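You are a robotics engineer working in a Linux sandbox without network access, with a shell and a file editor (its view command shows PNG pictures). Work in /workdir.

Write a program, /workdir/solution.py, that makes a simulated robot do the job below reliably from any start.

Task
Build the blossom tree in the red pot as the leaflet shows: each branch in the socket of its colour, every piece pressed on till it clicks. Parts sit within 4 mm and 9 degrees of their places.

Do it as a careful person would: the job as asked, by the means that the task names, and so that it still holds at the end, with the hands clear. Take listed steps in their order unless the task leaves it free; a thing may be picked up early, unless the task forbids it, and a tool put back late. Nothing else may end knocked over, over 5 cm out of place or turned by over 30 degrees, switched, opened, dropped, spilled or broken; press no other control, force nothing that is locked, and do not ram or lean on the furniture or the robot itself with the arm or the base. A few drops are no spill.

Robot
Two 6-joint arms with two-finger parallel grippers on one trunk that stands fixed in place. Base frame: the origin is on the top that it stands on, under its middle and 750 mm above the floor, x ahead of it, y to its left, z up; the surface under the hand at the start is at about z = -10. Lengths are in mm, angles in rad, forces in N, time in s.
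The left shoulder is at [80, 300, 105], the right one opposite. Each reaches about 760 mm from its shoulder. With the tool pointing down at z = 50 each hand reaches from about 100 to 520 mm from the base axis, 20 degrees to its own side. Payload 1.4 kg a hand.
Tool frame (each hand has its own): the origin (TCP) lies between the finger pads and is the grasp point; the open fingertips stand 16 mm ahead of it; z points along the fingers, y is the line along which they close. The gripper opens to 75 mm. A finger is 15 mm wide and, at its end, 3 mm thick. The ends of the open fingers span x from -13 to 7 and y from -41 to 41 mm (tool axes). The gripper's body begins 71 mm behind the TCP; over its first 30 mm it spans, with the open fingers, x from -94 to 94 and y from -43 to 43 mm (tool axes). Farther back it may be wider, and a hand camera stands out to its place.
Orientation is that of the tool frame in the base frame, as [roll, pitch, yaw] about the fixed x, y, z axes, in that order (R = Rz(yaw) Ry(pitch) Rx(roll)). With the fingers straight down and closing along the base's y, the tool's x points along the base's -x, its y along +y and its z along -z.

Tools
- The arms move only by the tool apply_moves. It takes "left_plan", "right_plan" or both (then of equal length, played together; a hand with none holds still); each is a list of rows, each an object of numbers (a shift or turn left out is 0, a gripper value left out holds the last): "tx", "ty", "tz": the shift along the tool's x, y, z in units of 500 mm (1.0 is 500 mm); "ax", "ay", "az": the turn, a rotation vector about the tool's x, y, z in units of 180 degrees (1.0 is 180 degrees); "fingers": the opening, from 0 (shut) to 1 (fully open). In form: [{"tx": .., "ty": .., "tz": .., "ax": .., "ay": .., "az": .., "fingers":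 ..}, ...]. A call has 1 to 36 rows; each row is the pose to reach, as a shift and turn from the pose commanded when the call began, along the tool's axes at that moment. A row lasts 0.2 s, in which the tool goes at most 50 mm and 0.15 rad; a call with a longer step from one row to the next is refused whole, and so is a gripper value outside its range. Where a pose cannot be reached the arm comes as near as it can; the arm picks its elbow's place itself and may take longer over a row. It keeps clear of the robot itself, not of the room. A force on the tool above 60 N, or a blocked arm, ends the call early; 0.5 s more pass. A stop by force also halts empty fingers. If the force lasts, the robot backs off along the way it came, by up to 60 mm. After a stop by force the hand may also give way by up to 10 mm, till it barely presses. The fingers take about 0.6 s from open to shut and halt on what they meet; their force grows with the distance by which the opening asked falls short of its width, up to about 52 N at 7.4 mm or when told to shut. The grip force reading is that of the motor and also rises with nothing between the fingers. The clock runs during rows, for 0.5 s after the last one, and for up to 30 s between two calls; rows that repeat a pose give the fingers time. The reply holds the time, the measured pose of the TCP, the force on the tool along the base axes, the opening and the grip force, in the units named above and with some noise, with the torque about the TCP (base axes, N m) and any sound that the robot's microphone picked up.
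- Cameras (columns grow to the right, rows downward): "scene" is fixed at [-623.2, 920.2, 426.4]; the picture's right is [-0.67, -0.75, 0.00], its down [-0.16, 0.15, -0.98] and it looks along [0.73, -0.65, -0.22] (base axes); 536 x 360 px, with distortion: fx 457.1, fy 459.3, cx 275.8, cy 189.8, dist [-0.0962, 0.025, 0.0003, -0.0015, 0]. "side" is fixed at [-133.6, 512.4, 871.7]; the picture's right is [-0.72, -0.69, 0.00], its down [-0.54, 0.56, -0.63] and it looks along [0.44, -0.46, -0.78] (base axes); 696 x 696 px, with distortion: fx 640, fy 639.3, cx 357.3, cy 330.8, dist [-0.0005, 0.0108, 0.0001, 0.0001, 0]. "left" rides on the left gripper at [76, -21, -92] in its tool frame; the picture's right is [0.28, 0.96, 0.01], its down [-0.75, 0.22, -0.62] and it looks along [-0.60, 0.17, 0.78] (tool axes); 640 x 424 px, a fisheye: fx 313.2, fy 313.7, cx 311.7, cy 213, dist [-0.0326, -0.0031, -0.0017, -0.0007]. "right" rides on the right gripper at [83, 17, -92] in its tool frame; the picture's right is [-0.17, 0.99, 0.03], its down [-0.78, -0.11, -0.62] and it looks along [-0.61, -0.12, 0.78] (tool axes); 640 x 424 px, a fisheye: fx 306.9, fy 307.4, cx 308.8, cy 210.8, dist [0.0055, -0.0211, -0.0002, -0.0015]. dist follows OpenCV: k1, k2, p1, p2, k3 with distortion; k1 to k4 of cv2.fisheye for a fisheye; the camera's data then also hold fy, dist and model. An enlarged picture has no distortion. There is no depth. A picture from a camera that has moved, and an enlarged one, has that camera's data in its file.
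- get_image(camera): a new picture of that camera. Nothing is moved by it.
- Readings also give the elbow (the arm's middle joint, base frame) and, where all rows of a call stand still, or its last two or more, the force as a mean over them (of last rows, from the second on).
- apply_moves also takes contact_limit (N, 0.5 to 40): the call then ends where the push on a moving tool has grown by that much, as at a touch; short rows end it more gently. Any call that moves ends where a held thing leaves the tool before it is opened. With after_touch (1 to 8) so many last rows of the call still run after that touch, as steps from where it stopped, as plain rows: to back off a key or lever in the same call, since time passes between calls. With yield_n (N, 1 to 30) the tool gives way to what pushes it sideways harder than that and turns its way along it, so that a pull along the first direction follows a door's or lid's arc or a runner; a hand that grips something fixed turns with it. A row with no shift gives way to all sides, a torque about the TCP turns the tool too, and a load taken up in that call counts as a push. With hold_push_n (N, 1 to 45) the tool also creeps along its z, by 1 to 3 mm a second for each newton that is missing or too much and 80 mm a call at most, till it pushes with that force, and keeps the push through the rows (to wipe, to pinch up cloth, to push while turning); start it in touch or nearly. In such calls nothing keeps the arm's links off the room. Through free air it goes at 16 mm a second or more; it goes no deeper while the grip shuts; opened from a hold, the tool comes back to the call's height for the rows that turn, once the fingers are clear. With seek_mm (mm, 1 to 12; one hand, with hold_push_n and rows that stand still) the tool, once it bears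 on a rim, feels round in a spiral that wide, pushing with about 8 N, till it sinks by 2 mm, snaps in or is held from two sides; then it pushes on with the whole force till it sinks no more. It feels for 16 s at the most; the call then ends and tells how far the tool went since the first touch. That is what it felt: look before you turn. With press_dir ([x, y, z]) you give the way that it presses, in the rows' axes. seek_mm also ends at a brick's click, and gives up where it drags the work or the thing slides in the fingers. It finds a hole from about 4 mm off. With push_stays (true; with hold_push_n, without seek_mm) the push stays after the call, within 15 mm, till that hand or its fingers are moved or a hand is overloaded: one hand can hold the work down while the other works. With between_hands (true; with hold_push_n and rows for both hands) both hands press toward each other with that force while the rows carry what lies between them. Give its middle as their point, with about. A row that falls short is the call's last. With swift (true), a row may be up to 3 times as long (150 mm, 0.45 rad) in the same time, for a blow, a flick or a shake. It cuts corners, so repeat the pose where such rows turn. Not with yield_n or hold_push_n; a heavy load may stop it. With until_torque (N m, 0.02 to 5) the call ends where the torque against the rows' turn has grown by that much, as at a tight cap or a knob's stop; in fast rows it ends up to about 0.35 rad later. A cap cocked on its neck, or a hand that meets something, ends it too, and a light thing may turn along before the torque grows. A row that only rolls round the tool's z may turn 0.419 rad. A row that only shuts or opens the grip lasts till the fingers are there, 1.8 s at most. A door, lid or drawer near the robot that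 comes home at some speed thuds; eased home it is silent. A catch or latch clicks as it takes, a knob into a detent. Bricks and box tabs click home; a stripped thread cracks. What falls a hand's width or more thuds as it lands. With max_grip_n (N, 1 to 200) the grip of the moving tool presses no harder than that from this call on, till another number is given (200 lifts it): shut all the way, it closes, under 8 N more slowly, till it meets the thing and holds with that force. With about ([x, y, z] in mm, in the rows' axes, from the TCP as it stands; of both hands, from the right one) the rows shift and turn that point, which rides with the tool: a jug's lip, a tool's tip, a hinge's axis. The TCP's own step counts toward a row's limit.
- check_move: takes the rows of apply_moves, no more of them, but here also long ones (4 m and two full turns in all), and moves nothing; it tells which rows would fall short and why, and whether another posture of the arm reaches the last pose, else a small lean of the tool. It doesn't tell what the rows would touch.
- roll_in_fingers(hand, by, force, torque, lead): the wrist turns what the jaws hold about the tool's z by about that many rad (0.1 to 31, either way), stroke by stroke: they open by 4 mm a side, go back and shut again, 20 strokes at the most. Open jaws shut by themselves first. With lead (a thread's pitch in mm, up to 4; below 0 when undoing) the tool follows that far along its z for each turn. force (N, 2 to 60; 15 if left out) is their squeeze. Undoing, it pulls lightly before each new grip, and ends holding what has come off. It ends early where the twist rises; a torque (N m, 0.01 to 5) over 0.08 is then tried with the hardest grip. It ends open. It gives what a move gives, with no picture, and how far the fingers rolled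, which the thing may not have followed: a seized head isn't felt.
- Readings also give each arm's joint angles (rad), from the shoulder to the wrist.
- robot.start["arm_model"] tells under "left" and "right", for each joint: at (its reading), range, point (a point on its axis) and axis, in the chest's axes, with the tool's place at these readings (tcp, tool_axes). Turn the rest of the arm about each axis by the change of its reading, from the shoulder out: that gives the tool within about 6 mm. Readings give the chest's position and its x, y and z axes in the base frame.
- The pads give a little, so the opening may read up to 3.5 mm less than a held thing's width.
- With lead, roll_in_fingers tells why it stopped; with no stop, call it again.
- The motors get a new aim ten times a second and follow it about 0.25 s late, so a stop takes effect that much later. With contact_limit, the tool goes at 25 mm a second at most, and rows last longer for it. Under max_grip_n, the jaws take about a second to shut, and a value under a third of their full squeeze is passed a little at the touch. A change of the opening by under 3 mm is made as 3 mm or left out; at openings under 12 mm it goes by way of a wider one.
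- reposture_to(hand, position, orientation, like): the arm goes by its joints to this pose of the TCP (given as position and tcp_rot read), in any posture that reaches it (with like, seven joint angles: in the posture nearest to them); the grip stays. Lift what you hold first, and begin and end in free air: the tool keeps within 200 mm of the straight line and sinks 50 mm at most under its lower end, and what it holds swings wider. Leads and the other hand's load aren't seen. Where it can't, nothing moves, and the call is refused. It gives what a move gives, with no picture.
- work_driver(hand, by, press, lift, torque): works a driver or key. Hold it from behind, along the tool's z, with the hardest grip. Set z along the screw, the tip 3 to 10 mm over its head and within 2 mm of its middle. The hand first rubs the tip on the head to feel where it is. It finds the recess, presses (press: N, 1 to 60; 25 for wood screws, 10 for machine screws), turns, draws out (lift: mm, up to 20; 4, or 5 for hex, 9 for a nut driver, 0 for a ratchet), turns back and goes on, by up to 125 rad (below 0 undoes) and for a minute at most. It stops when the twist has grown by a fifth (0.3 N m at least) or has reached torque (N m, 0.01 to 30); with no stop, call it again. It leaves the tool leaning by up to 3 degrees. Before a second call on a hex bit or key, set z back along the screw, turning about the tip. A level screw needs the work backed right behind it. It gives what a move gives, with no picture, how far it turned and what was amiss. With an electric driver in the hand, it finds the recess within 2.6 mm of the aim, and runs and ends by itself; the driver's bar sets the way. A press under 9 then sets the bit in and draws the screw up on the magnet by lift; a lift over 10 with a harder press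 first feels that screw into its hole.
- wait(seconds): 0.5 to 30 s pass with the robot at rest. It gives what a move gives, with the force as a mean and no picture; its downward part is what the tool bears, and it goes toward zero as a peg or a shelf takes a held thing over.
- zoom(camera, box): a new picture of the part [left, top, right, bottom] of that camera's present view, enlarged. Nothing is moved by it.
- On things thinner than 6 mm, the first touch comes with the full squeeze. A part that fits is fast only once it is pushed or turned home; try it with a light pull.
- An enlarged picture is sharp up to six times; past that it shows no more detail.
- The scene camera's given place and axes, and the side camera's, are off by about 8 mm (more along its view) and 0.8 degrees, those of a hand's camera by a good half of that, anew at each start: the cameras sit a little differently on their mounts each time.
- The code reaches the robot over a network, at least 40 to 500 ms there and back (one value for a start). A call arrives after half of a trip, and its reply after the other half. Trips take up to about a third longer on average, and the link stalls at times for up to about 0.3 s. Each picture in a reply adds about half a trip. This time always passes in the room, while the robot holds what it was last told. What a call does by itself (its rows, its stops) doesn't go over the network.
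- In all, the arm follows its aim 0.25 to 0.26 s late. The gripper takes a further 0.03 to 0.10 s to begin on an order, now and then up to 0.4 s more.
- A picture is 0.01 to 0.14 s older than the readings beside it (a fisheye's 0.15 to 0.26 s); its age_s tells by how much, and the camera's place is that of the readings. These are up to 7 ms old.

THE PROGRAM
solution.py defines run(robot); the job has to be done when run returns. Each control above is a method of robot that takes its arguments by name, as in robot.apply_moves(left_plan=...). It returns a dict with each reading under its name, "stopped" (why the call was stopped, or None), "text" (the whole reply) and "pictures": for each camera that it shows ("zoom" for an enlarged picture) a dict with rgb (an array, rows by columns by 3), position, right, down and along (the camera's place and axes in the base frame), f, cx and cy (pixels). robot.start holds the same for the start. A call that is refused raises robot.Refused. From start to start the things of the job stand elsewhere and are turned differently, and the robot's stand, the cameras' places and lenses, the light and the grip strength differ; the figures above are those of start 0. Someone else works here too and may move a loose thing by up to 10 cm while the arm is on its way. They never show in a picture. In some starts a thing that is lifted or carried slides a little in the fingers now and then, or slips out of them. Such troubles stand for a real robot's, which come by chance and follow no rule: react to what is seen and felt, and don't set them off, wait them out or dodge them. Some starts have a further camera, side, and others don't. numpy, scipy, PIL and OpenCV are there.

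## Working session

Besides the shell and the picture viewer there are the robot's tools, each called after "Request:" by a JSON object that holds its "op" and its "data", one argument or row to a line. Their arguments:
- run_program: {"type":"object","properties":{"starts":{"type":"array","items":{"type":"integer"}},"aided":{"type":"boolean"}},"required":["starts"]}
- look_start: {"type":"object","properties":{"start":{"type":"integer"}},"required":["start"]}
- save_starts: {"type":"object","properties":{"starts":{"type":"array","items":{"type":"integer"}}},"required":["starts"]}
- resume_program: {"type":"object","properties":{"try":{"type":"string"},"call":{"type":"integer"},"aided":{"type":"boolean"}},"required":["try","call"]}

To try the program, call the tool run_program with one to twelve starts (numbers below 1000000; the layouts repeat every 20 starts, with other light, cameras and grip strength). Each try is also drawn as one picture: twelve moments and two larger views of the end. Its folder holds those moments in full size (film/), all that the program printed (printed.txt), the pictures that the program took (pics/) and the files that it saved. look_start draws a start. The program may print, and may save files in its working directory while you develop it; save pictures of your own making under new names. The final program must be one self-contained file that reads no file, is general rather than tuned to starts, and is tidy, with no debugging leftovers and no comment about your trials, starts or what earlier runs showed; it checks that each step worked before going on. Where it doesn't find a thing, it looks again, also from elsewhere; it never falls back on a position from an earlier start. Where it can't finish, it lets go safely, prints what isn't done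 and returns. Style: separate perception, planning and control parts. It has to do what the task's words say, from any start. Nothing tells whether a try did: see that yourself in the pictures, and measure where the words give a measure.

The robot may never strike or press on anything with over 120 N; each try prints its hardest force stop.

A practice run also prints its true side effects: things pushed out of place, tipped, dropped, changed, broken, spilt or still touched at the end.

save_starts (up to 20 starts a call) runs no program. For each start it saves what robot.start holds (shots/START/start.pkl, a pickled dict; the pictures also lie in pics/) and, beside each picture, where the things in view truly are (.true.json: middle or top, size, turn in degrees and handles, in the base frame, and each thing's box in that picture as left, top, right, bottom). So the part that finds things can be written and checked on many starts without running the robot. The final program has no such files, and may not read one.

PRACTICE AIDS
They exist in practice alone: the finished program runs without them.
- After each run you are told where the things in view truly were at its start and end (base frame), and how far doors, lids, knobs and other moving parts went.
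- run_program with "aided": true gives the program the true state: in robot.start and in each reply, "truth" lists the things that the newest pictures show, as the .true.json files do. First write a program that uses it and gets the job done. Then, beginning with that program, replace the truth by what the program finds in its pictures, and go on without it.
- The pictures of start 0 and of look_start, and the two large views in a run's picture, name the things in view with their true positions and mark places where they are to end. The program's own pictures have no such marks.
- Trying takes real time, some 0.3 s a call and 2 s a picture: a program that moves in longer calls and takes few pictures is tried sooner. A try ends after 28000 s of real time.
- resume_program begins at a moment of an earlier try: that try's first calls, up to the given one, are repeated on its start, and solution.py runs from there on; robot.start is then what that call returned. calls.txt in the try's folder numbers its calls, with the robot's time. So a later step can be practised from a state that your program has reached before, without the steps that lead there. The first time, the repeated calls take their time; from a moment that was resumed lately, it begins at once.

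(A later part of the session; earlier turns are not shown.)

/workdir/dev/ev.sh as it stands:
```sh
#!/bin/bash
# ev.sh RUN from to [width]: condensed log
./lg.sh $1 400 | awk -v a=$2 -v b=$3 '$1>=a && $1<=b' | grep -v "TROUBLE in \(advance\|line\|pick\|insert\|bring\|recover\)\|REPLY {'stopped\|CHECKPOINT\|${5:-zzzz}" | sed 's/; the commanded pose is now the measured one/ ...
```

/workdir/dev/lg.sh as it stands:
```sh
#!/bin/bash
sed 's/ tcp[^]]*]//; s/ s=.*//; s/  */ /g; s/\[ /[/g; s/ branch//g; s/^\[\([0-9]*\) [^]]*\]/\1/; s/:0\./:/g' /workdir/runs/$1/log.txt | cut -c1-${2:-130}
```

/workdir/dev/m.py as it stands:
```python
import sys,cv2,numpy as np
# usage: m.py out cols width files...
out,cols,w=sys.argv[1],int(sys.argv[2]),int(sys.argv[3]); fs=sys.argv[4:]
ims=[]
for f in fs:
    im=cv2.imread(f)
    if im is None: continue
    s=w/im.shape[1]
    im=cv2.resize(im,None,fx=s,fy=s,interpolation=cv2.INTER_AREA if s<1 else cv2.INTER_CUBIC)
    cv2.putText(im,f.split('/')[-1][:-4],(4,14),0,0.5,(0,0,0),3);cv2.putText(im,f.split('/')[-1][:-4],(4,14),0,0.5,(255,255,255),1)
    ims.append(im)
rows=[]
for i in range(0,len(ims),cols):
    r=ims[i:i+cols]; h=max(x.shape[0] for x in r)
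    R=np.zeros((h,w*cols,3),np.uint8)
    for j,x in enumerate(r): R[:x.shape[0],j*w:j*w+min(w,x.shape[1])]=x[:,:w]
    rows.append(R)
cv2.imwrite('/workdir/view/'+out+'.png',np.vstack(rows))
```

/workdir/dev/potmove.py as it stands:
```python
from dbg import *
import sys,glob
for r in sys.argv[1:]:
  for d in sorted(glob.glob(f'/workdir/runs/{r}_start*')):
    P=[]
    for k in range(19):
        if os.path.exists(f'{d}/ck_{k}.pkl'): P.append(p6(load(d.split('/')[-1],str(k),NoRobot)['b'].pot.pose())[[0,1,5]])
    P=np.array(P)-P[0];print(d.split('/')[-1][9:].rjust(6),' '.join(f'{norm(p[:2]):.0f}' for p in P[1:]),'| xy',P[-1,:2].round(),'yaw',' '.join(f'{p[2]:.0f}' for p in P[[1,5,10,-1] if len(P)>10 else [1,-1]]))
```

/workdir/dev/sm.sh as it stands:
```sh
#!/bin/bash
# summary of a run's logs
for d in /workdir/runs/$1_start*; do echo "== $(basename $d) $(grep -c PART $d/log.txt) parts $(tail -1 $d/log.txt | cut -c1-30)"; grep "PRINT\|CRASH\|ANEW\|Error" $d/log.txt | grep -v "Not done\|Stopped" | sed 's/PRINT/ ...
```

Request:
{"op": "run_program", "data": {
  "starts": [300,321,342,363,384,405,426,447,468,489,510,531]
}}

```text
start 300: the program ran to its end; ended at 2080 s after 914 calls; force stops 0; side effects: none; picture: runs/060_start300/film.png
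truly, at the start (base frame, mm): tree trunk middle [414.0, 143.0, 73.0], turned -88.0 degrees; red banded branch middle [276.0, 419.0, 30.0], turned -60.0 degrees; blue banded branch middle [373.0, 289.0, 30.0], turned 67.0 degrees; white banded branch middle [369.0, 429.0, 30.0], turned -136.0 degrees; green banded branch middle [280.0, 294.0, 30.0], turned 140.0 degrees; yellow blossom middle [305.0, -120.0, 11.0], turned -82.0 degrees; yellow blossom middle [405.0, -253.0, 11.0], turned -94.0 degrees; yellow blossom middle [298.0, -240.0, 11.0], turned -99.0 degrees; yellow blossom middle [371.0, -357.0, 11.0], turned -71.0 degrees; green leaf sprig middle [280.0, -304.0, 11.0], turned -97.0 degrees; yellow blossom middle [414.0, -118.0, 11.0], turned -102.0 degrees; yellow blossom middle [305.0, -185.0, 11.0], turned -88.0 degrees; green leaf sprig middle [330.0, -307.0, 11.0], turned -79.0 degrees; yellow blossom middle [342.0, -247.0, 11.0], turned -94.0 degrees; yellow blossom middle [426.0, -294.0, 11.0], turned -78.0 degrees; green leaf sprig middle [352.0, -183.0, 11.0], turned -91.0 degrees
truly, at the end (base frame, mm): tree trunk middle [291.0, 129.0, 94.0], turned -80.0 degrees; red banded branch middle [262.0, 52.0, 92.0], turned -81.0 degrees; blue banded branch middle [242.0, 191.0, 102.0], turned -80.0 degrees; white banded branch middle [348.0, 90.0, 118.0], turned -81.0 degrees; green banded branch middle [329.0, 184.0, 128.0], turned -80.0 degrees; yellow blossom middle [308.0, 200.0, 164.0], turned -91.0 degrees; yellow blossom middle [363.0, 112.0, 154.0], turned 0.0 degrees; yellow blossom middle [287.0, 43.0, 129.0], turned 3.0 degrees; yellow blossom middle [246.0, 2.0, 123.0], turned 0.0 degrees; green leaf sprig middle [235.0, 59.0,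 117.0], turned 32.0 degrees; yellow blossom middle [275.0, 150.0, 176.0], turned -58.0 degrees; yellow blossom middle [213.0, 231.0, 133.0], turned 27.0 degrees; green leaf sprig middle [335.0, 65.0, 143.0], turned -29.0 degrees; yellow blossom middle [220.0, 175.0, 139.0], turned 24.0 degrees; yellow blossom middle [388.0, 65.0, 149.0], turned -30.0 degrees; green leaf sprig middle [352.0, 168.0, 152.0], turned -17.0 degrees

start 321: the program ran to its end; ended at 2308 s after 854 calls; force stops 0; side effects: none; picture: runs/060_start321/film.png
truly, at the start (base frame, mm): tree trunk middle [419.0, 71.0, 82.0], turned -96.0 degrees; red banded branch middle [317.0, 362.0, 39.0], turned -68.0 degrees; blue banded branch middle [397.0, 221.0, 39.0], turned 59.0 degrees; white banded branch middle [411.0, 360.0, 39.0], turned -144.0 degrees; green banded branch middle [304.0, 238.0, 39.0], turned 132.0 degrees; yellow blossom middle [358.0, -258.0, 20.0], turned -97.0 degrees; yellow blossom middle [234.0, -361.0, 20.0], turned -104.0 degrees; yellow blossom middle [234.0, -314.0, 20.0], turned -82.0 degrees; yellow blossom middle [302.0, -423.0, 20.0], turned -78.0 degrees; green leaf sprig middle [345.0, -387.0, 20.0], turned -104.0 degrees; yellow blossom middle [300.0, -309.0, 20.0], turned -108.0 degrees; yellow blossom middle [250.0, -420.0, 20.0], turned -96.0 degrees; green leaf sprig middle [262.0, -236.0, 20.0], turned -106.0 degrees; yellow blossom middle [383.0, -212.0, 20.0], turned -82.0 degrees; yellow blossom middle [357.0, -321.0, 20.0], turned -111.0 degrees; green leaf sprig middle [309.0, -259.0, 20.0], turned -101.0 degrees
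truly, at the end (base frame, mm): tree trunk middle [292.0, 56.0, 103.0], turned -95.0 degrees; red banded branch middle [244.0, -11.0, 102.0], turned -96.0 degrees; blue banded branch middle [261.0, 129.0, 111.0], turned -95.0 degrees; white banded branch middle [338.0, 3.0, 127.0], turned -96.0 degrees; green banded branch middle [344.0, 99.0, 137.0], turned -95.0 degrees; yellow blossom middle [378.0, 126.0, 168.0], turned -105.0 degrees; yellow blossom middle [266.0, -26.0, 138.0], turned 18.0 degrees; yellow blossom middle [215.0, -55.0, 132.0], turned 19.0 degrees; yellow blossom middle [358.0, 20.0, 164.0], turned -16.0 degrees; green leaf sprig middle [318.0, -17.0, 152.0], turned -86.0 degrees; yellow blossom middle [369.0, -32.0, 158.0], turned -116.0 degrees; yellow blossom middle [235.0, 120.0, 148.0], turned -79.0 degrees; green leaf sprig middle [220.0, 3.0, 126.0], turned -13.0 degrees; yellow blossom middle [282.0, 81.0, 186.0], turned -1.0 degrees; yellow blossom middle [328.0, 121.0, 174.0], turned -107.0 degrees; green leaf sprig middle [286.0, 140.0, 136.0], turned -4.0 degrees

start 342: the program ran to its end; ended at 2588 s after 994 calls; force stops 0; side effects: none; picture: runs/060_start342/film.png
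truly, at the start (base frame, mm): tree trunk middle [390.0, 158.0, 73.0], turned -84.0 degrees; red banded branch middle [236.0, 427.0, 33.0], turned -56.0 degrees; blue banded branch middle [335.0, 304.0, 33.0], turned 71.0 degrees; white banded branch middle [322.0, 442.0, 33.0], turned -132.0 degrees; green banded branch middle [248.0, 302.0, 33.0], turned 144.0 degrees; yellow blossom middle [360.0, -236.0, 15.0], turned -92.0 degrees; yellow blossom middle [293.0, -287.0, 15.0], turned -82.0 degrees; yellow blossom middle [352.0, -168.0, 15.0], turned -71.0 degrees; yellow blossom middle [414.0, -216.0, 15.0], turned -100.0 degrees; green leaf sprig middle [378.0, -325.0, 15.0], turned -85.0 degrees; yellow blossom middle [302.0, -179.0, 15.0], turned -83.0 degrees; yellow blossom middle [304.0, -232.0, 15.0], turned -77.0 degrees; green leaf sprig middle [288.0, -129.0, 15.0], turned -77.0 degrees; yellow blossom middle [413.0, -169.0, 15.0], turned -91.0 degrees; yellow blossom middle [414.0, -296.0, 15.0], turned -73.0 degrees; green leaf sprig middle [300.0, -352.0, 15.0], turned -74.0 degrees
truly, at the end (base frame, mm): tree trunk middle [275.0, 153.0, 93.0], turned -81.0 degrees; red banded branch middle [246.0, 82.0, 91.0], turned -82.0 degrees; blue banded branch middle [229.0, 212.0, 100.0], turned -81.0 degrees; white banded branch middle [328.0, 116.0, 115.0], turned -82.0 degrees; green banded branch middle [311.0, 204.0, 124.0], turned -80.0 degrees; yellow blossom middle [364.0, 92.0, 144.0], turned 2.0 degrees; yellow blossom middle [270.0, 73.0, 125.0], turned 2.0 degrees; yellow blossom middle [291.0, 220.0, 159.0], turned -19.0 degrees; yellow blossom middle [260.0, 173.0, 170.0], turned -28.0 degrees; green leaf sprig middle [315.0, 93.0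, 138.0], turned 2.0 degrees; yellow blossom middle [342.0, 136.0, 149.0], turned 2.0 degrees; yellow blossom middle [230.0, 35.0, 120.0], turned 0.0 degrees; green leaf sprig middle [249.0, 228.0, 123.0], turned -127.0 degrees; yellow blossom middle [335.0, 237.0, 153.0], turned -61.0 degrees; yellow blossom middle [271.0, 129.0, 159.0], turned 14.0 degrees; green leaf sprig middle [221.0, 89.0, 114.0], turned -1.0 degrees

start 363: the program ran to its end; ended at 2605 s after 1033 calls; force stops 0; side effects: none; picture: runs/060_start363/film.png
truly, at the start (base frame, mm): tree trunk middle [403.0, 156.0, 78.0], turned -85.0 degrees; red banded branch middle [253.0, 427.0, 37.0], turned -57.0 degrees; blue banded branch middle [352.0, 302.0, 37.0], turned 70.0 degrees; white banded branch middle [341.0, 441.0, 37.0], turned -133.0 degrees; green banded branch middle [263.0, 302.0, 37.0], turned 143.0 degrees; yellow blossom middle [299.0, -133.0, 19.0], turned -85.0 degrees; yellow blossom middle [424.0, -170.0, 19.0], turned -76.0 degrees; yellow blossom middle [363.0, -187.0, 19.0], turned -93.0 degrees; yellow blossom middle [373.0, -352.0, 19.0], turned -76.0 degrees; green leaf sprig middle [344.0, -122.0, 19.0], turned -95.0 degrees; yellow blossom middle [313.0, -177.0, 19.0], turned -94.0 degrees; yellow blossom middle [362.0, -242.0, 19.0], turned -96.0 degrees; green leaf sprig middle [303.0, -338.0, 19.0], turned -92.0 degrees; yellow blossom middle [393.0, -134.0, 19.0], turned -74.0 degrees; yellow blossom middle [416.0, -303.0, 19.0], turned -101.0 degrees; green leaf sprig middle [313.0, -233.0, 19.0], turned -81.0 degrees
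truly, at the end (base frame, mm): tree trunk middle [290.0, 126.0, 98.0], turned -93.0 degrees; red banded branch middle [244.0, 62.0, 96.0], turned -96.0 degrees; blue banded branch middle [256.0, 194.0, 106.0], turned -93.0 degrees; white banded branch middle [335.0, 78.0, 121.0], turned -94.0 degrees; green banded branch middle [336.0, 169.0, 130.0], turned -92.0 degrees; yellow blossom middle [237.0, 238.0, 135.0], turned -1.0 degrees; yellow blossom middle [280.0, 103.0, 165.0], turned -73.0 degrees; yellow blossom middle [366.0, 46.0, 150.0], turned -10.0 degrees; yellow blossom middle [265.0, 47.0, 131.0], turned -15.0 degrees; green leaf sprig middle [280.0, 206.0, 129.0], turned -91.0 degrees; yellow blossom middle [217.0, 20.0, 126.0], turned -88.0 degrees; yellow blossom middle [233.0, 184.0, 141.0], turned -1.0 degrees; green leaf sprig middle [222.0, 75.0, 120.0], turned 47.0 degrees; yellow blossom middle [368.0, 197.0, 160.0], turned 13.0 degrees; yellow blossom middle [353.0, 95.0, 156.0], turned -115.0 degrees; green leaf sprig middle [354.0, 150.0, 154.0], turned -118.0 degrees

start 384: the program ran to its end; ended at 2161 s after 906 calls; force stops 0; side effects: none; picture: runs/060_start384/film.png
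truly, at the start (base frame, mm): tree trunk middle [394.0, 94.0, 78.0], turned -93.0 degrees; red banded branch middle [283.0, 383.0, 37.0], turned -65.0 degrees; blue banded branch middle [363.0, 246.0, 37.0], turned 62.0 degrees; white banded branch middle [371.0, 385.0, 37.0], turned -141.0 degrees; green banded branch middle [275.0, 258.0, 37.0], turned 135.0 degrees; yellow blossom middle [261.0, -168.0, 19.0], turned -104.0 degrees; yellow blossom middle [245.0, -283.0, 19.0], turned -93.0 degrees; yellow blossom middle [295.0, -339.0, 19.0], turned -93.0 degrees; yellow blossom middle [300.0, -387.0, 19.0], turned -87.0 degrees; green leaf sprig middle [228.0, -396.0, 19.0], turned -103.0 degrees; yellow blossom middle [367.0, -226.0, 19.0], turned -76.0 degrees; yellow blossom middle [352.0, -282.0, 19.0], turned -93.0 degrees; green leaf sprig middle [257.0, -238.0, 19.0], turned -88.0 degrees; yellow blossom middle [302.0, -296.0, 19.0], turned -91.0 degrees; yellow blossom middle [335.0, -355.0, 19.0], turned -82.0 degrees; green leaf sprig middle [249.0, -328.0, 19.0], turned -82.0 degrees
truly, at the end (base frame, mm): tree trunk middle [260.0, 70.0, 98.0], turned -95.0 degrees; red banded branch middle [215.0, 6.0, 96.0], turned -96.0 degrees; blue banded branch middle [230.0, 138.0, 106.0], turned -95.0 degrees; white banded branch middle [303.0, 20.0, 121.0], turned -96.0 degrees; green banded branch middle [308.0, 111.0, 130.0], turned -95.0 degrees; yellow blossom middle [334.0, -13.0, 150.0], turned -114.0 degrees; yellow blossom middle [236.0, -8.0, 131.0], turned -87.0 degrees; yellow blossom middle [188.0, -36.0, 125.0], turned 18.0 degrees; yellow blossom middle [206.0, 130.0, 140.0], turned -2.0 degrees; green leaf sprig middle [192.0, 19.0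, 120.0], turned 18.0 degrees; yellow blossom middle [250.0, 47.0, 165.0], turned -1.0 degrees; yellow blossom middle [293.0, 131.0, 165.0], turned 0.0 degrees; green leaf sprig middle [285.0, 1.0, 144.0], turned -131.0 degrees; yellow blossom middle [213.0, 182.0, 135.0], turned -109.0 degrees; yellow blossom middle [322.0, 36.0, 155.0], turned -11.0 degrees; green leaf sprig middle [254.0, 149.0, 129.0], turned 70.0 degrees

start 405: the program ran to its end; ended at 2371 s after 950 calls; force stops 0; side effects: none; picture: runs/060_start405/film.png
truly, at the start (base frame, mm): tree trunk middle [344.0, 76.0, 78.0], turned -92.0 degrees; red banded branch middle [220.0, 358.0, 34.0], turned -64.0 degrees; blue banded branch middle [312.0, 224.0, 34.0], turned 63.0 degrees; white banded branch middle [316.0, 363.0, 34.0], turned -140.0 degrees; green banded branch middle [217.0, 234.0, 34.0], turned 136.0 degrees; yellow blossom middle [215.0, -177.0, 14.0], turned -107.0 degrees; yellow blossom middle [186.0, -374.0, 14.0], turned -85.0 degrees; yellow blossom middle [211.0, -311.0, 14.0], turned -88.0 degrees; yellow blossom middle [276.0, -419.0, 14.0], turned -76.0 degrees; green leaf sprig middle [295.0, -345.0, 14.0], turned -101.0 degrees; yellow blossom middle [270.0, -191.0, 14.0], turned -85.0 degrees; yellow blossom middle [243.0, -385.0, 14.0], turned -90.0 degrees; green leaf sprig middle [268.0, -300.0, 14.0], turned -98.0 degrees; yellow blossom middle [333.0, -194.0, 14.0], turned -90.0 degrees; yellow blossom middle [208.0, -417.0, 14.0], turned -81.0 degrees; green leaf sprig middle [208.0, -255.0, 14.0], turned -96.0 degrees
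truly, at the end (base frame, mm): tree trunk middle [215.0, 60.0, 100.0], turned -106.0 degrees; red banded branch middle [153.0, 3.0, 98.0], turned -108.0 degrees; blue banded branch middle [197.0, 140.0, 108.0], turned -106.0 degrees; white banded branch middle [250.0, -2.0, 124.0], turned -107.0 degrees; green banded branch middle [275.0, 94.0, 135.0], turned -106.0 degrees; yellow blossom middle [199.0, 38.0, 172.0], turned -54.0 degrees; yellow blossom middle [209.0, 87.0, 184.0], turned 96.0 degrees; yellow blossom middle [170.0, 136.0, 146.0], turned -60.0 degrees; yellow blossom middle [188.0, 190.0, 140.0], turned 14.0 degrees; green leaf sprig middle [131.0, 21.0, 123.0], turned 96.0 degrees; yellow blossom middle [315.0, 114.0, 166.0], turned -44.0 degrees; yellow blossom middle [274.0, 12.0, 162.0], turned 8.0 degrees; green leaf sprig middle [225.0, 146.0, 134.0], turned -105.0 degrees; yellow blossom middle [263.0, 119.0, 172.0], turned -118.0 degrees; yellow blossom middle [172.0, -17.0, 136.0], turned 111.0 degrees; green leaf sprig middle [227.0, -19.0, 150.0], turned 8.0 degrees

start 426: the program ran to its end; ended at 1766 s after 795 calls; force stops 0; side effects: none; picture: runs/060_start426/film.png
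truly, at the start (base frame, mm): tree trunk middle [402.0, 22.0, 86.0], turned -103.0 degrees; red banded branch middle [339.0, 324.0, 42.0], turned -75.0 degrees; blue banded branch middle [402.0, 173.0, 42.0], turned 52.0 degrees; white banded branch middle [434.0, 309.0, 41.0], turned -151.0 degrees; green banded branch middle [310.0, 202.0, 41.0], turned 125.0 degrees; yellow blossom middle [181.0, -340.0, 22.0], turned -114.0 degrees; yellow blossom middle [181.0, -390.0, 22.0], turned -84.0 degrees; yellow blossom middle [270.0, -281.0, 22.0], turned -90.0 degrees; yellow blossom middle [224.0, -437.0, 22.0], turned -110.0 degrees; green leaf sprig middle [282.0, -360.0, 22.0], turned -122.0 degrees; yellow blossom middle [210.0, -261.0, 22.0], turned -96.0 degrees; yellow blossom middle [152.0, -445.0, 22.0], turned -102.0 degrees; green leaf sprig middle [242.0, -328.0, 22.0], turned -99.0 degrees; yellow blossom middle [333.0, -233.0, 22.0], turned -123.0 degrees; yellow blossom middle [281.0, -416.0, 22.0], turned -118.0 degrees; green leaf sprig middle [262.0, -233.0, 22.0], turned -106.0 degrees
truly, at the end (base frame, mm): tree trunk middle [272.0, 39.0, 108.0], turned -110.0 degrees; red banded branch middle [206.0, -15.0, 106.0], turned -111.0 degrees; blue banded branch middle [260.0, 119.0, 116.0], turned -110.0 degrees; white banded branch middle [302.0, -27.0, 132.0], turned -112.0 degrees; green banded branch middle [334.0, 68.0, 143.0], turned -110.0 degrees; yellow blossom middle [268.0, 66.0, 192.0], turned -103.0 degrees; yellow blossom middle [224.0, -36.0, 143.0], turned 77.0 degrees; yellow blossom middle [324.0, 93.0, 180.0], turned -121.0 degrees; yellow blossom middle [232.0, 117.0, 154.0], turned -47.0 degrees; green leaf sprig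 middle [277.0, -41.0, 158.0], turned -101.0 degrees; yellow blossom middle [255.0, 17.0, 180.0], turned -119.0 degrees; green leaf sprig middle [185.0, 5.0, 131.0], turned 34.0 degrees; yellow blossom middle [255.0, 170.0, 148.0], turned -78.0 degrees; yellow blossom middle [327.0, -15.0, 170.0], turned -101.0 degrees; green leaf sprig middle [346.0, 42.0, 168.0], turned -151.0 degrees; yellow blossom middle [376.0, 85.0, 174.0], turned -47.0 degrees

start 447: the program ran to its end; ended at 1845 s after 819 calls; force stops 0; side effects: none; picture: runs/060_start447/film.png
truly, at the start (base frame, mm): tree trunk middle [417.0, 42.0, 88.0], turned -101.0 degrees; red banded branch middle [338.0, 340.0, 42.0], turned -73.0 degrees; blue banded branch middle [409.0, 192.0, 42.0], turned 54.0 degrees; white banded branch middle [436.0, 329.0, 42.0], turned -149.0 degrees; green banded branch middle [315.0, 218.0, 42.0], turned 127.0 degrees; yellow blossom middle [235.0, -190.0, 22.0], turned -100.0 degrees; yellow blossom middle [213.0, -370.0, 22.0], turned -113.0 degrees; yellow blossom middle [271.0, -266.0, 22.0], turned -108.0 degrees; yellow blossom middle [347.0, -266.0, 22.0], turned -88.0 degrees; green leaf sprig middle [285.0, -215.0, 22.0], turned -93.0 degrees; yellow blossom middle [219.0, -265.0, 22.0], turned -96.0 degrees; yellow blossom middle [345.0, -326.0, 22.0], turned -93.0 degrees; green leaf sprig middle [258.0, -443.0, 22.0], turned -104.0 degrees; yellow blossom middle [341.0, -215.0, 22.0], turned -116.0 degrees; yellow blossom middle [198.0, -315.0, 22.0], turned -92.0 degrees; green leaf sprig middle [308.0, -375.0, 22.0], turned -98.0 degrees
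truly, at the end (base frame, mm): tree trunk middle [279.0, 36.0, 110.0], turned -103.0 degrees; red banded branch middle [219.0, -27.0, 108.0], turned -104.0 degrees; blue banded branch middle [257.0, 116.0, 118.0], turned -103.0 degrees; white banded branch middle [319.0, -26.0, 135.0], turned -104.0 degrees; green banded branch middle [338.0, 73.0, 145.0], turned -103.0 degrees; yellow blossom middle [245.0, 167.0, 150.0], turned -42.0 degrees; yellow blossom middle [265.0, 12.0, 184.0], turned 24.0 degrees; yellow blossom middle [347.0, -66.0, 167.0], turned -125.0 degrees; yellow blossom middle [342.0, -11.0, 173.0], turned -19.0 degrees; green leaf sprig middle [196.0, -9.0, 134.0], turned -21.0 degrees; yellow blossom middle [378.0, 97.0, 177.0], turned -144.0 degrees; yellow blossom middle [183.0, -69.0, 140.0], turned -20.0 degrees; green leaf sprig middle [285.0, 124.0, 144.0], turned -41.0 degrees; yellow blossom middle [240.0, -46.0, 146.0], turned -95.0 degrees; yellow blossom middle [272.0, 63.0, 196.0], turned 39.0 degrees; green leaf sprig middle [354.0, 49.0, 171.0], turned 58.0 degrees

start 468: the program ran to its end; ended at 2307 s after 843 calls; force stops 0; side effects: none; picture: runs/060_start468/film.png
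truly, at the start (base frame, mm): tree trunk middle [378.0, 207.0, 76.0], turned -78.0 degrees; red banded branch middle [196.0, 457.0, 35.0], turned -50.0 degrees; blue banded branch middle [309.0, 346.0, 35.0], turned 77.0 degrees; white banded branch middle [280.0, 482.0, 35.0], turned -126.0 degrees; green banded branch middle [221.0, 334.0, 35.0], turned 150.0 degrees; yellow blossom middle [341.0, -196.0, 17.0], turned -81.0 degrees; yellow blossom middle [347.0, -256.0, 17.0], turned -75.0 degrees; yellow blossom middle [374.0, -135.0, 17.0], turned -78.0 degrees; yellow blossom middle [406.0, -301.0, 17.0], turned -64.0 degrees; green leaf sprig middle [447.0, -180.0, 17.0], turned -88.0 degrees; yellow blossom middle [396.0, -191.0, 17.0], turned -88.0 degrees; yellow blossom middle [361.0, -304.0, 17.0], turned -74.0 degrees; green leaf sprig middle [333.0, -148.0, 17.0], turned -84.0 degrees; yellow blossom middle [425.0, -64.0, 17.0], turned -78.0 degrees; yellow blossom middle [448.0, -242.0, 17.0], turned -85.0 degrees; green leaf sprig middle [310.0, -104.0, 17.0], turned -85.0 degrees
truly, at the end (base frame, mm): tree trunk middle [270.0, 159.0, 95.0], turned -90.0 degrees; red banded branch middle [230.0, 92.0, 94.0], turned -91.0 degrees; blue banded branch middle [234.0, 224.0, 103.0], turned -90.0 degrees; white banded branch middle [317.0, 112.0, 118.0], turned -92.0 degrees; green banded branch middle [314.0, 203.0, 127.0], turned -90.0 degrees; yellow blossom middle [212.0, 214.0, 137.0], turned 16.0 degrees; yellow blossom middle [207.0, 48.0, 122.0], turned -10.0 degrees; yellow blossom middle [344.0, 232.0, 156.0], turned -15.0 degrees; yellow blossom middle [335.0, 130.0, 152.0], turned -10.0 degrees; green leaf sprig middle [300.0,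 92.0, 141.0], turned -6.0 degrees; yellow blossom middle [262.0, 135.0, 162.0], turned 7.0 degrees; yellow blossom middle [252.0, 79.0, 128.0], turned -10.0 degrees; green leaf sprig middle [207.0, 103.0, 117.0], turned -7.0 degrees; yellow blossom middle [298.0, 222.0, 162.0], turned -104.0 degrees; yellow blossom middle [258.0, 181.0, 173.0], turned -68.0 degrees; green leaf sprig middle [257.0, 237.0, 126.0], turned -54.0 degrees

start 489: the program ran to its end; ended at 2353 s after 973 calls; force stops 0; side effects: none; picture: runs/060_start489/film.png
truly, at the start (base frame, mm): tree trunk middle [396.0, 165.0, 74.0], turned -86.0 degrees; red banded branch middle [246.0, 436.0, 32.0], turned -58.0 degrees; blue banded branch middle [346.0, 311.0, 32.0], turned 69.0 degrees; white banded branch middle [335.0, 450.0, 32.0], turned -134.0 degrees; green banded branch middle [255.0, 311.0, 32.0], turned 142.0 degrees; yellow blossom middle [299.0, -111.0, 14.0], turned -75.0 degrees; yellow blossom middle [408.0, -168.0, 14.0], turned -77.0 degrees; yellow blossom middle [353.0, -175.0, 14.0], turned -77.0 degrees; yellow blossom middle [380.0, -317.0, 14.0], turned -94.0 degrees; green leaf sprig middle [310.0, -224.0, 14.0], turned -76.0 degrees; yellow blossom middle [361.0, -226.0, 14.0], turned -102.0 degrees; yellow blossom middle [301.0, -345.0, 14.0], turned -84.0 degrees; green leaf sprig middle [313.0, -154.0, 14.0], turned -67.0 degrees; yellow blossom middle [337.0, -284.0, 14.0], turned -93.0 degrees; yellow blossom middle [403.0, -279.0, 14.0], turned -87.0 degrees; green leaf sprig middle [294.0, -289.0, 14.0], turned -95.0 degrees
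truly, at the end (base frame, mm): tree trunk middle [303.0, 130.0, 94.0], turned -89.0 degrees; red banded branch middle [263.0, 60.0, 92.0], turned -90.0 degrees; blue banded branch middle [264.0, 196.0, 102.0], turned -89.0 degrees; white banded branch middle [352.0, 83.0, 117.0], turned -90.0 degrees; green banded branch middle [347.0, 177.0, 127.0], turned -88.0 degrees; yellow blossom middle [329.0, 196.0, 162.0], turned -12.0 degrees; yellow blossom middle [503.0, -244.0, 3.0], turned -152.0 degrees; yellow blossom middle [387.0, 54.0, 147.0], turned -38.0 degrees; yellow blossom middle [241.0, 184.0, 137.0], turned -57.0 degrees; green leaf sprig middle [336.0, 62.0, 141.0], turned -8.0 degrees; yellow blossom middle [242.0, 239.0, 132.0], turned -72.0 degrees; yellow blossom middle [286.0, 48.0, 128.0], turned -2.0 degrees; green leaf sprig middle [288.0, 209.0, 126.0], turned -44.0 degrees; yellow blossom middle [240.0, 15.0, 122.0], turned -8.0 degrees; yellow blossom middle [370.0, 102.0, 153.0], turned -5.0 degrees; green leaf sprig middle [239.0, 71.0, 116.0], turned -7.0 degrees

start 510: the program ran to its end; ended at 2213 s after 973 calls; force stops 0; side effects: none; picture: runs/060_start510/film.png
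truly, at the start (base frame, mm): tree trunk middle [413.0, 132.0, 84.0], turned -91.0 degrees; red banded branch middle [288.0, 414.0, 39.0], turned -63.0 degrees; blue banded branch middle [381.0, 279.0, 39.0], turned 64.0 degrees; white banded branch middle [384.0, 419.0, 39.0], turned -139.0 degrees; green banded branch middle [285.0, 289.0, 39.0], turned 137.0 degrees; yellow blossom middle [280.0, -143.0, 19.0], turned -82.0 degrees; yellow blossom middle [256.0, -305.0, 19.0], turned -96.0 degrees; yellow blossom middle [344.0, -195.0, 19.0], turned -90.0 degrees; yellow blossom middle [335.0, -378.0, 19.0], turned -92.0 degrees; green leaf sprig middle [388.0, -243.0, 19.0], turned -77.0 degrees; yellow blossom middle [283.0, -190.0, 19.0], turned -92.0 degrees; yellow blossom middle [253.0, -367.0, 19.0], turned -76.0 degrees; green leaf sprig middle [318.0, -251.0, 19.0], turned -79.0 degrees; yellow blossom middle [401.0, -135.0, 19.0], turned -82.0 degrees; yellow blossom middle [272.0, -258.0, 19.0], turned -92.0 degrees; green leaf sprig middle [395.0, -302.0, 19.0], turned -94.0 degrees
truly, at the end (base frame, mm): tree trunk middle [318.0, 105.0, 105.0], turned -83.0 degrees; red banded branch middle [284.0, 27.0, 104.0], turned -84.0 degrees; blue banded branch middle [270.0, 171.0, 114.0], turned -83.0 degrees; white banded branch middle [376.0, 62.0, 130.0], turned -84.0 degrees; green banded branch middle [360.0, 160.0, 140.0], turned -83.0 degrees; yellow blossom middle [389.0, 195.0, 172.0], turned -95.0 degrees; yellow blossom middle [265.0, -24.0, 135.0], turned 31.0 degrees; yellow blossom middle [242.0, 214.0, 145.0], turned -26.0 degrees; yellow blossom middle [392.0, 84.0, 168.0], turned -33.0 degrees; green leaf sprig middle [383.0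, 143.0, 166.0], turned -65.0 degrees; yellow blossom middle [339.0, 178.0, 178.0], turned -63.0 degrees; yellow blossom middle [310.0, 17.0, 141.0], turned 43.0 degrees; green leaf sprig middle [257.0, 36.0, 129.0], turned 3.0 degrees; yellow blossom middle [313.0, 78.0, 178.0], turned -61.0 degrees; yellow blossom middle [302.0, 127.0, 190.0], turned -61.0 degrees; green leaf sprig middle [361.0, 37.0, 156.0], turned -29.0 degrees

start 531: the program ran to its end; ended at 2132 s after 938 calls; force stops 0; side effects: none; picture: runs/060_start531/film.png
truly, at the start (base frame, mm): tree trunk middle [364.0, 218.0, 81.0], turned -76.0 degrees; red banded branch middle [167.0, 456.0, 37.0], turned -47.0 degrees; blue banded branch middle [292.0, 351.0, 37.0], turned 80.0 degrees; white banded branch middle [258.0, 486.0, 37.0], turned -123.0 degrees; green banded branch middle [198.0, 335.0, 37.0], turned 153.0 degrees; yellow blossom middle [312.0, -63.0, 17.0], turned -80.0 degrees; yellow blossom middle [403.0, -170.0, 17.0], turned -82.0 degrees; yellow blossom middle [372.0, -111.0, 17.0], turned -70.0 degrees; yellow blossom middle [408.0, -291.0, 17.0], turned -79.0 degrees; green leaf sprig middle [333.0, -188.0, 17.0], turned -76.0 degrees; yellow blossom middle [337.0, -237.0, 17.0], turned -82.0 degrees; yellow blossom middle [348.0, -307.0, 17.0], turned -95.0 degrees; green leaf sprig middle [330.0, -136.0, 17.0], turned -89.0 degrees; yellow blossom middle [451.0, -149.0, 17.0], turned -68.0 degrees; yellow blossom middle [427.0, -51.0, 17.0], turned -56.0 degrees; green leaf sprig middle [443.0, -210.0, 17.0], turned -74.0 degrees
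truly, at the end (base frame, mm): tree trunk middle [243.0, 165.0, 103.0], turned -99.0 degrees; red banded branch middle [190.0, 100.0, 101.0], turned -100.0 degrees; blue banded branch middle [215.0, 241.0, 111.0], turned -98.0 degrees; white banded branch middle [286.0, 108.0, 127.0], turned -100.0 degrees; green banded branch middle [298.0, 206.0, 137.0], turned -99.0 degrees; yellow blossom middle [189.0, 233.0, 148.0], turned -67.0 degrees; yellow blossom middle [231.0, 141.0, 174.0], turned -2.0 degrees; yellow blossom middle [200.0, 289.0, 142.0], turned -83.0 degrees; yellow blossom middle [308.0, 125.0, 164.0], turned -16.0 degrees; green leaf sprig middle [166.0, 116.0, 126.0], turned 13.0 degrees; yellow blossom middle [157.0, 57.0, 132.0], turned 13.0 degrees; yellow blossom middle [211.0, 83.0, 138.0], turned -16.0 degrees; green leaf sprig middle [265.0, 89.0, 152.0], turned -15.0 degrees; yellow blossom middle [234.0, 191.0, 187.0], turned 26.0 degrees; yellow blossom middle [283.0, 229.0, 175.0], turned -112.0 degrees; green leaf sprig middle [315.0, 183.0, 162.0], turned -7.0 degrees
```

```bash
cd /workdir/dev; ./sm.sh 060 150 14; python3 potmove.py 060
```

```text
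== 060_start300 19 parts [914 2080s 3175] end
== 060_start321 19 parts [854 2308s 3114] end
== 060_start342 19 parts [994 2587s 3641] end
== 060_start363 19 parts [1033 2605s 3495] end
381  blossom on the red (tip): the blossom is not where it was
== 060_start384 19 parts [906 2161s 3176] end
== 060_start405 19 parts [950 2371s 3486] end
274  sprig on the red (right): the sprig is not where it was
== 060_start426 19 parts [795 1766s 2558] end
121 ANEW aim [-0.51 -0.15  0.14  1.2  -0.    0.24] at [-0.28  0.16 -0.07  1.22  0.37 -1.68]
122  blue: stopped in row 5 (left hand): the held thing left the tool; the commanded pose is now the measured one
160  blue: the blue did not stay as it was put
== 060_start447 19 parts [819 1845s 2755] end
125  blue: the blue or its seat is not where it should be
311  sprig on the red (right): the sprig is not where it was
== 060_start468 19 parts [843 2307s 3125] end
== 060_start489 18 parts [973 2353s 3420] end
755 ANEW aim [-0.24 -0.01  0.02  1.1  -0.17  0.24] at [-0.92  0.42 -0.68  0.73  0.26 -0.65]
756  blossom on the green (tip): stopped in row 10 (left hand): the held thing left the tool; the commanded pose is now the measured one
875  blossom on the trunk (right): no blossom can be gripped
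892  blossom on the trunk (right): no blossom can be gripped
908  blossom on the trunk (right): no blossom can be gripped
924  blossom on the trunk (right): no blossom can be gripped
940  blossom on the trunk (right): no blossom can be gripped
956  blossom on the trunk (right): no blossom can be gripped
972  blossom on the trunk (right): no blossom can be gripped
== 060_start510 19 parts [973 2213s 3145] end
== 060_start531 19 parts [938 2132s 3122] end
234  green: the fingers missed the green
   300 0 5 4 4 4 6 5 5 5 5 5 6 6 6 6 6 5 7 | xy [ 6. -2.] yaw 0 0 0 0
   321 6 6 6 6 6 7 6 8 8 8 6 7 9 9 10 11 12 12 | xy [12.  0.] yaw 0 0 0 2
   342 4 4 4 4 4 4 3 3 3 3 3 3 3 3 3 3 3 3 | xy [3. 2.] yaw -12 -12 -13 -13
   363 1 1 0 0 0 2 2 2 1 1 1 2 2 2 2 2 1 2 | xy [ 2. -0.] yaw -0 -0 -0 0
   384 3 3 3 3 3 4 4 5 6 5 3 5 5 5 5 4 4 5 | xy [ 3. -4.] yaw -0 -1 -0 -1
   405 10 11 10 10 10 12 12 12 11 12 11 12 13 13 12 13 12 12 | xy [ 8. -9.] yaw -14 -14 -14 -14
   426 0 1 1 1 1 1 1 1 2 2 1 1 2 1 1 1 1 1 | xy [ 0. -1.] yaw 0 0 0 0
   447 0 3 2 2 2 3 2 2 3 2 2 3 3 3 2 2 2 3 | xy [ 1. -2.] yaw 0 -1 -1 -1
   468 3 3 3 3 3 4 4 5 4 5 5 6 6 6 6 7 7 7 | xy [6. 3.] yaw -0 -0 -0 1
   489 12 13 12 12 12 14 13 13 13 14 14 14 14 15 16 16 16 | xy [15.  6.] yaw -1 -1 -1 -1
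   510 17 17 18 17 18 18 18 18 18 19 18 19 21 22 22 22 22 22 | xy [22. -1.] yaw 0 0 -0 -1
   531 1 2 1 2 2 3 3 3 3 3 4 3 5 7 7 7 7 8 | xy [ 8. -1.] yaw -23 -23 -23 -24
```

```bash
cd /workdir/dev; ./ev.sh 060_start489 735 895 190 'see [0-9]|line|push|locate|watch|path|grip |feel' | head -70; rm -f ../view/a.png; python3 m.py a 1 1400 ../runs/060_start489/film.png
```

```text
736 line e[-0.5 0.4 0.9] l F[3 0 1] op0.0 g44 off[0.3 -0.2 1.2 0.4 0.1 -0. ]
737 see 737 left bl:93 pot:96 trunk:69 green:68 sprig:88 sprig:92 
737 watch off[0.3 -0.2 1.2 0.4 0.1 -0. ]
738 line e[-0.6 -0.3 -0.1] l F[0 0 1] op0.0 g45 off[0.3 -0.2 1.2 0.4 0.1 -0. ]
739 line e[-0.5 -0.6 1.5] l F[-1 1 0] op0.0 g44 off[0.3 -0.2 1.2 0.4 0.1 -0. ]
739 press l [323. 183. 193. -180. 20. 160.] d [-3.1 2.9 -2.4] (7, 0.05) st [-0. 0.13 0.14 0.16 -0.01 -0. ]
740 REPLY {'heard': 'snap'}
740 push [-0. 1. 7.] 0.0 off[0.3 -0.2 1.2 0.4 0.1 -0. ] tip [-0.9 0.1 -2.5] [-0. 0.2 0.2] oth 0.2
741 push [-0. 0. -0.] 0.0 off[0.3 -0.2 1.2 0.4 0.1 -0. ] tip [-0.3 0.3 -1.2] [-0. -0.1 0.2] oth 1.0
742 line e[-0.9 0.6 0.3] l F[-1 0 -2] op0.0 g44 off[0.3 -0.2 1.2 0.4 0.1 -0. ]
743 line e[-2.5 1.5 -1.2] l F[-1 0 -2] op0.0 g45 off[0.3 -0.2 1.2 0.4 0.1 -0. ]
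744 see 744 left bl:98 pot:90 trunk:56 green:68 sprig:84 sprig:95 
744 watch off[-0.1 0.4 0.6 0.4 -0. 0.3]
744 push_home DONE off[-0.1 0.4 0.6 0.4 -0. 0.3] True local[39.2 26.2 44.2 0.4 -0. 15.3]
744 PART 16 bl green (tip)
744 best_flower left 0.56 [337. -130. 14.]
746 locate 746 left loc bl:99
746 see True [337. -129. 3. -0. -0. 59.] lean 0
748 line e[1.2 -1. 4.5] l F[0 -2 0] op42.2 g0 
749 locate 749 left loc bl:96
749 see True [336. -129. 2. -0. 0. 59.] lean 0
750 line e[-0. -0.6 2.4] l F[1 -1 1] op42.2 g0 
751 line e[-0. -0.6 1.1] l F[0 0 2] op42.2 g0 
752 grip l F[-4 6 0] op24.8 g22 
753 line e[-0.8 1. -3. ] l F[0 0 -2] op27.5 g10 
754 locate 754 left loc bl:98
754 see True [335. -128. 16. 1. -5. 56.] lean 5
754 pick DONE False local[7.5 2. 22.2 -155.4 -1.8 108.1]
754 turn_seat left 0.69
755 ANEW aim [-0.24 -0.01 0.02 1.1 -0.17 0.24] at [-0.92 0.42 -0.68 0.73 0.26 -0.65]
756 PRINT bl green (tip): stopped in row 10 (left hand): the held thing left the tool
769 path right 30 None 0.0s
769 path right 20 None 0.0s
769 path right 14.0 None 0.0s [15.52 -9.86] [0.85 -0.28 0.29 1.37 -0.01 1.6 ] [0.86 -0.19 0.2 1.38 -0.01 1.1 ]
811 find_flowers 3/3
814 locate 814 right loc bl:00
814 locate 814 right loc bl:79
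814 see True [486. -251. -1. 30. 48. -4.] lean 55
817 locate 817 left loc bl:00
817 locate 817 left loc bl:65
817 see True [457. 246. 3. 48. 77. -142.] lean 81
817 best_flower left 0.43 [405. -234. 15.]
820 locate 820 left loc bl:96
820 see True [405. -235. 3. 0. 0. 65.] lean 0
822 line e[0.6 -0.7 1.4] l F[-2 3 -1] op41.5 g0 
823 locate 823 left loc bl:95
823 see True [406. -235. 3. -0. 0. 65.] lean 0
824 line e[0.3 -1.6 3.2] l F[1 -1 0] op41.5 g0 
825 line e[-0.7 -1.7 0.5] l F[5 -10 2] op41.5 g0 
826 line e[0.1 1. -2.8] l F[1 -2 1] op41.5 g0 
827 line e[0.9 1.8 -3. ] l F[-1 1 0] op41.5 g0 
828 line e[0. 0.4 -3.2] l F[0 0 0] op41.5 g0 
829 grip l F[6 -10 2] op25.2 g4 
830 line e[-0.5 -0.8 4.1] l F[-2 2 0] op23.1 g9 
831 locate 831 left loc bl:90
831 see True [405. -236. 24. -1. 0. 64.] lean 1
831 pick DONE False local[8.4 0.2 18.2 -142.7 19. 67.2]
831 turn_seat left 0.53
834 bring DONE off[-1.3 -1.2 18.2 0.2 -0.3 -0.2] False local[8.4 0.2 18.2 -142.7 19. 67.2]
836 see 835 left bl:79 pot:1.00 trunk:88 white:85 green:69 bl:92 bl:79 sprig:80 bl:97 
836 see 836 right bl:66 trunk:93 green:71 bl:86 sprig:82 
836 watch off[-0.9 0.4 17.5 0. -1.9 -5.3]
837 line e[1. 0.5 -2. ] l F[2 -1 0] op23.1 g8 off[1.1 -0.4 10.6 -0.2 -0.1 -0. ]
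839 see 838 left bl:81 pot:1.00 white:75 green:70 bl:86 bl:71 sprig:80 bl:85 
839 see 839 right bl:67 trunk:95 green:72 bl:84 sprig:82 
839 watch off[1.3 0.1 10.6 -0.2 -0.2 -0.7]
840 line e[0.3 0.7 -1.6] l F[1 1 0] op23.1 g8 off[0.7 0.3 10. -0.1 0. -0.2]
841 feel_down l F[1 -1 0] op27.5 g10 off[0.9 -0. 3.3 -0.2 0. -0. ]
842 line e[0.7 0.4 0.7] l F[1 1 3] op27.5 g10 off[0.8 -0.2 1.2 -0.1 0. -0. ]
842 press l [371. 199. 167. -178. 42. 112.] d [-2.3 4.4 -8. ] (7, 0.05) st [-0. 0.01 0.02 0.02 0.03 0. ]
```

View /workdir/view/a.png

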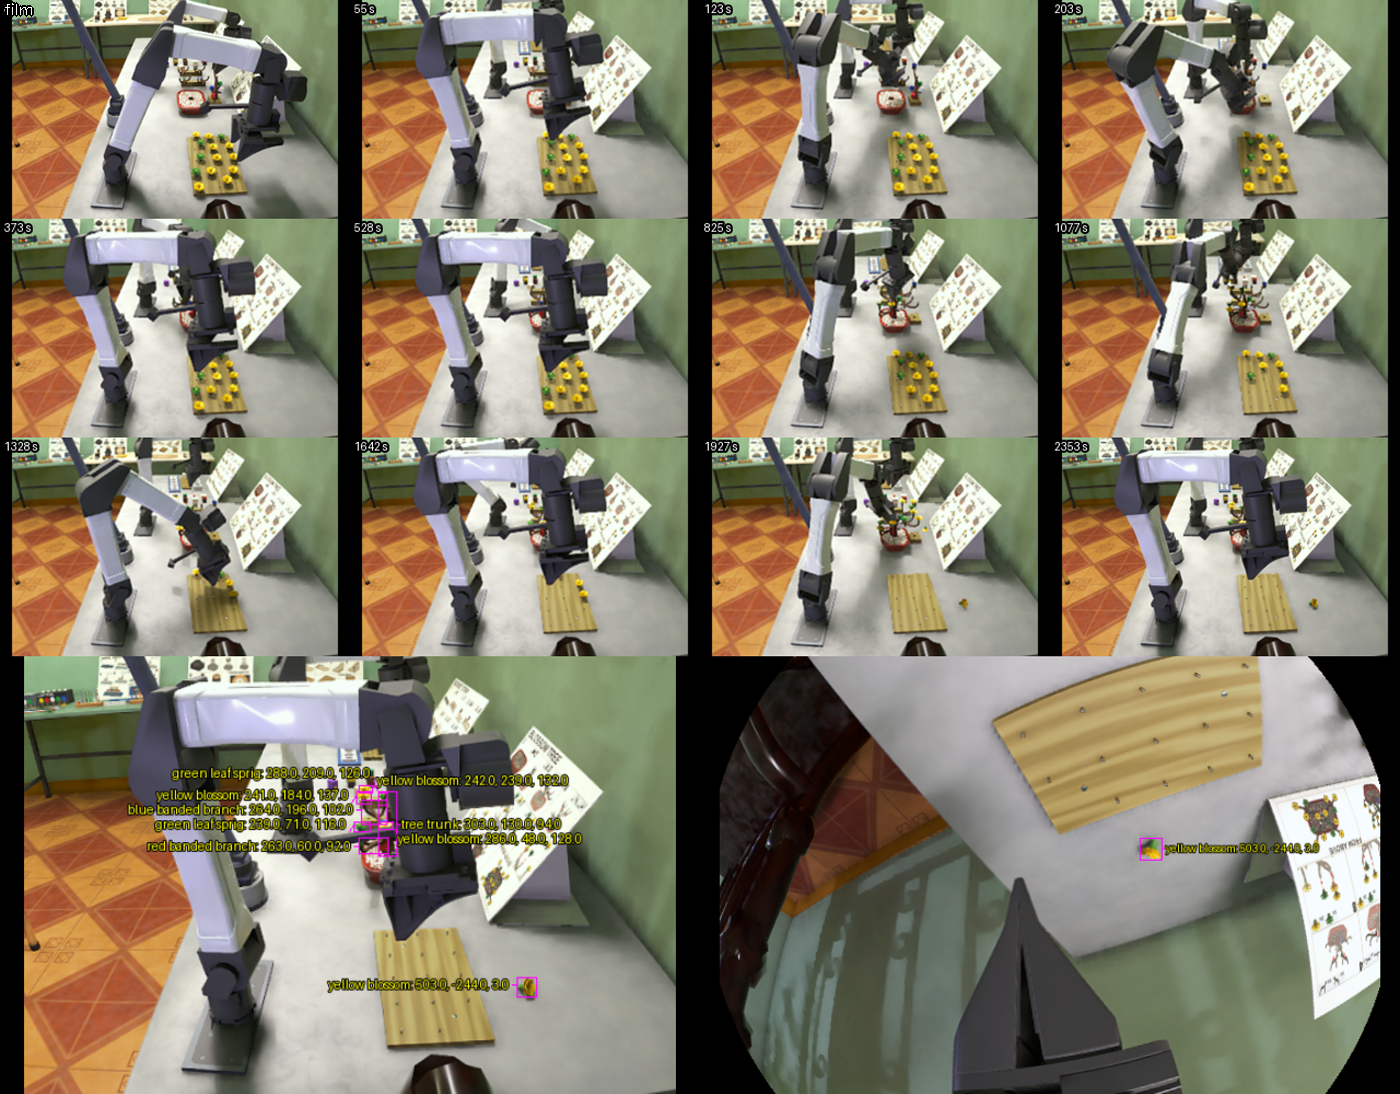

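```bash
cd /workdir/dev; grep -E "PART|best_flower|RELAY|find_flowers|see True|see False|TROUBLE" ../runs/060_start489/log.txt | awk -F'[][ ]' '$2>640' | cut -c1-150 | grep -v "see True.*lean [0-9]$" | head -60; rm -f ../view/a.png; python3 m.py a 3 500 ../runs/060_start489/ov_0814.jpg ../runs/060_start489/ov_0817.jpg $(ls ../runs/060_start489/ov_*.jpg | tail -1)
```

```text
[652 1434s 2282] PART 14 sprig on the green branch (right)
[652 1434s 2284] best_flower right 0.47 [ 381. -132.   14.]
[704 1572s 2457] PART 15 blossom on the green branch (left)
[704 1572s 2458] best_flower right 0.39 [ 293. -122.   14.]
[744 1659s 2564] PART 16 blossom on the green branch (tip)
[744 1659s 2565] best_flower left 0.56 [ 337. -130.   14.]
[756 1681s 2583] TROUBLE in bring stopped in row 10 (left hand): the held thing left the tool; the commanded pose is now the measured one
[756 1681s 2583] TROUBLE in advance stopped in row 10 (left hand): the held thing left the tool; the commanded pose is now the measured one
[811 1802s 2682] find_flowers 3/3
[814 1812s 2695] see True [ 486. -251.   -1.   30.   48.   -4.] lean 55
[817 1819s 2704] see True [ 457.  246.    3.   48.   77. -142.] lean 81
[817 1819s 2705] best_flower left 0.43 [ 405. -234.   15.]
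[875 1955s 2877] PART 17 blossom on the trunk (right)
[875 1955s 2877] best_flower None 0 None
[875 1955s 2889] best_flower None 0 None
[875 1955s 2889] best_flower None 0 None
[875 1955s 2903] best_flower None 0 None
[875 1955s 2903] best_flower None 0 None
[875 1955s 2921] best_flower None 0 None
[875 1955s 2921] best_flower None 0 None
[875 1955s 2931] best_flower None 0 None
[875 1955s 2932] best_flower None 0 None
[875 1955s 2932] TROUBLE in advance no blossom can be gripped
[890 2016s 2973] find_flowers 1/1
[892 2022s 2979] see True [ 486. -249.   -1.   25.   53.  -11.] lean 57
[892 2022s 2980] best_flower None 0 None
[892 2022s 2991] best_flower None 0 None
[892 2022s 2991] best_flower None 0 None
[892 2022s 3006] best_flower None 0 None
[892 2022s 3007] best_flower None 0 None
[892 2022s 3021] best_flower None 0 None
[892 2022s 3022] best_flower None 0 None
[892 2022s 3030] best_flower None 0 None
[892 2022s 3030] best_flower None 0 None
[892 2022s 3030] TROUBLE in advance no blossom can be gripped
[906 2076s 3064] find_flowers 1/1
[908 2081s 3070] see True [ 485. -249.   -1.   25.   53.  -10.] lean 57
[908 2081s 3071] best_flower None 0 None
[908 2081s 3087] best_flower None 0 None
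[908 2081s 3087] best_flower None 0 None
[908 2081s 3095] best_flower None 0 None
[908 2081s 3095] best_flower None 0 None
[908 2081s 3103] best_flower None 0 None
[908 2081s 3103] best_flower None 0 None
[908 2081s 3114] best_flower None 0 None
[908 2081s 3114] best_flower None 0 None
[908 2081s 3114] TROUBLE in advance no blossom can be gripped
[922 2135s 3146] find_flowers 1/1
[924 2140s 3152] see True [ 485. -250.   -1.   25.   53.  -10.] lean 57
[924 2140s 3153] best_flower None 0 None
[924 2140s 3161] best_flower None 0 None
[924 2140s 3161] best_flower None 0 None
[924 2140s 3170] best_flower None 0 None
[924 2140s 3171] best_flower None 0 None
[924 2140s 3184] best_flower None 0 None
[924 2140s 3184] best_flower None 0 None
[924 2140s 3193] best_flower None 0 None
[924 2140s 3193] best_flower None 0 None
[924 2140s 3193] TROUBLE in advance no blossom can be gripped
[938 2195s 3225] find_flowers 1/1
```

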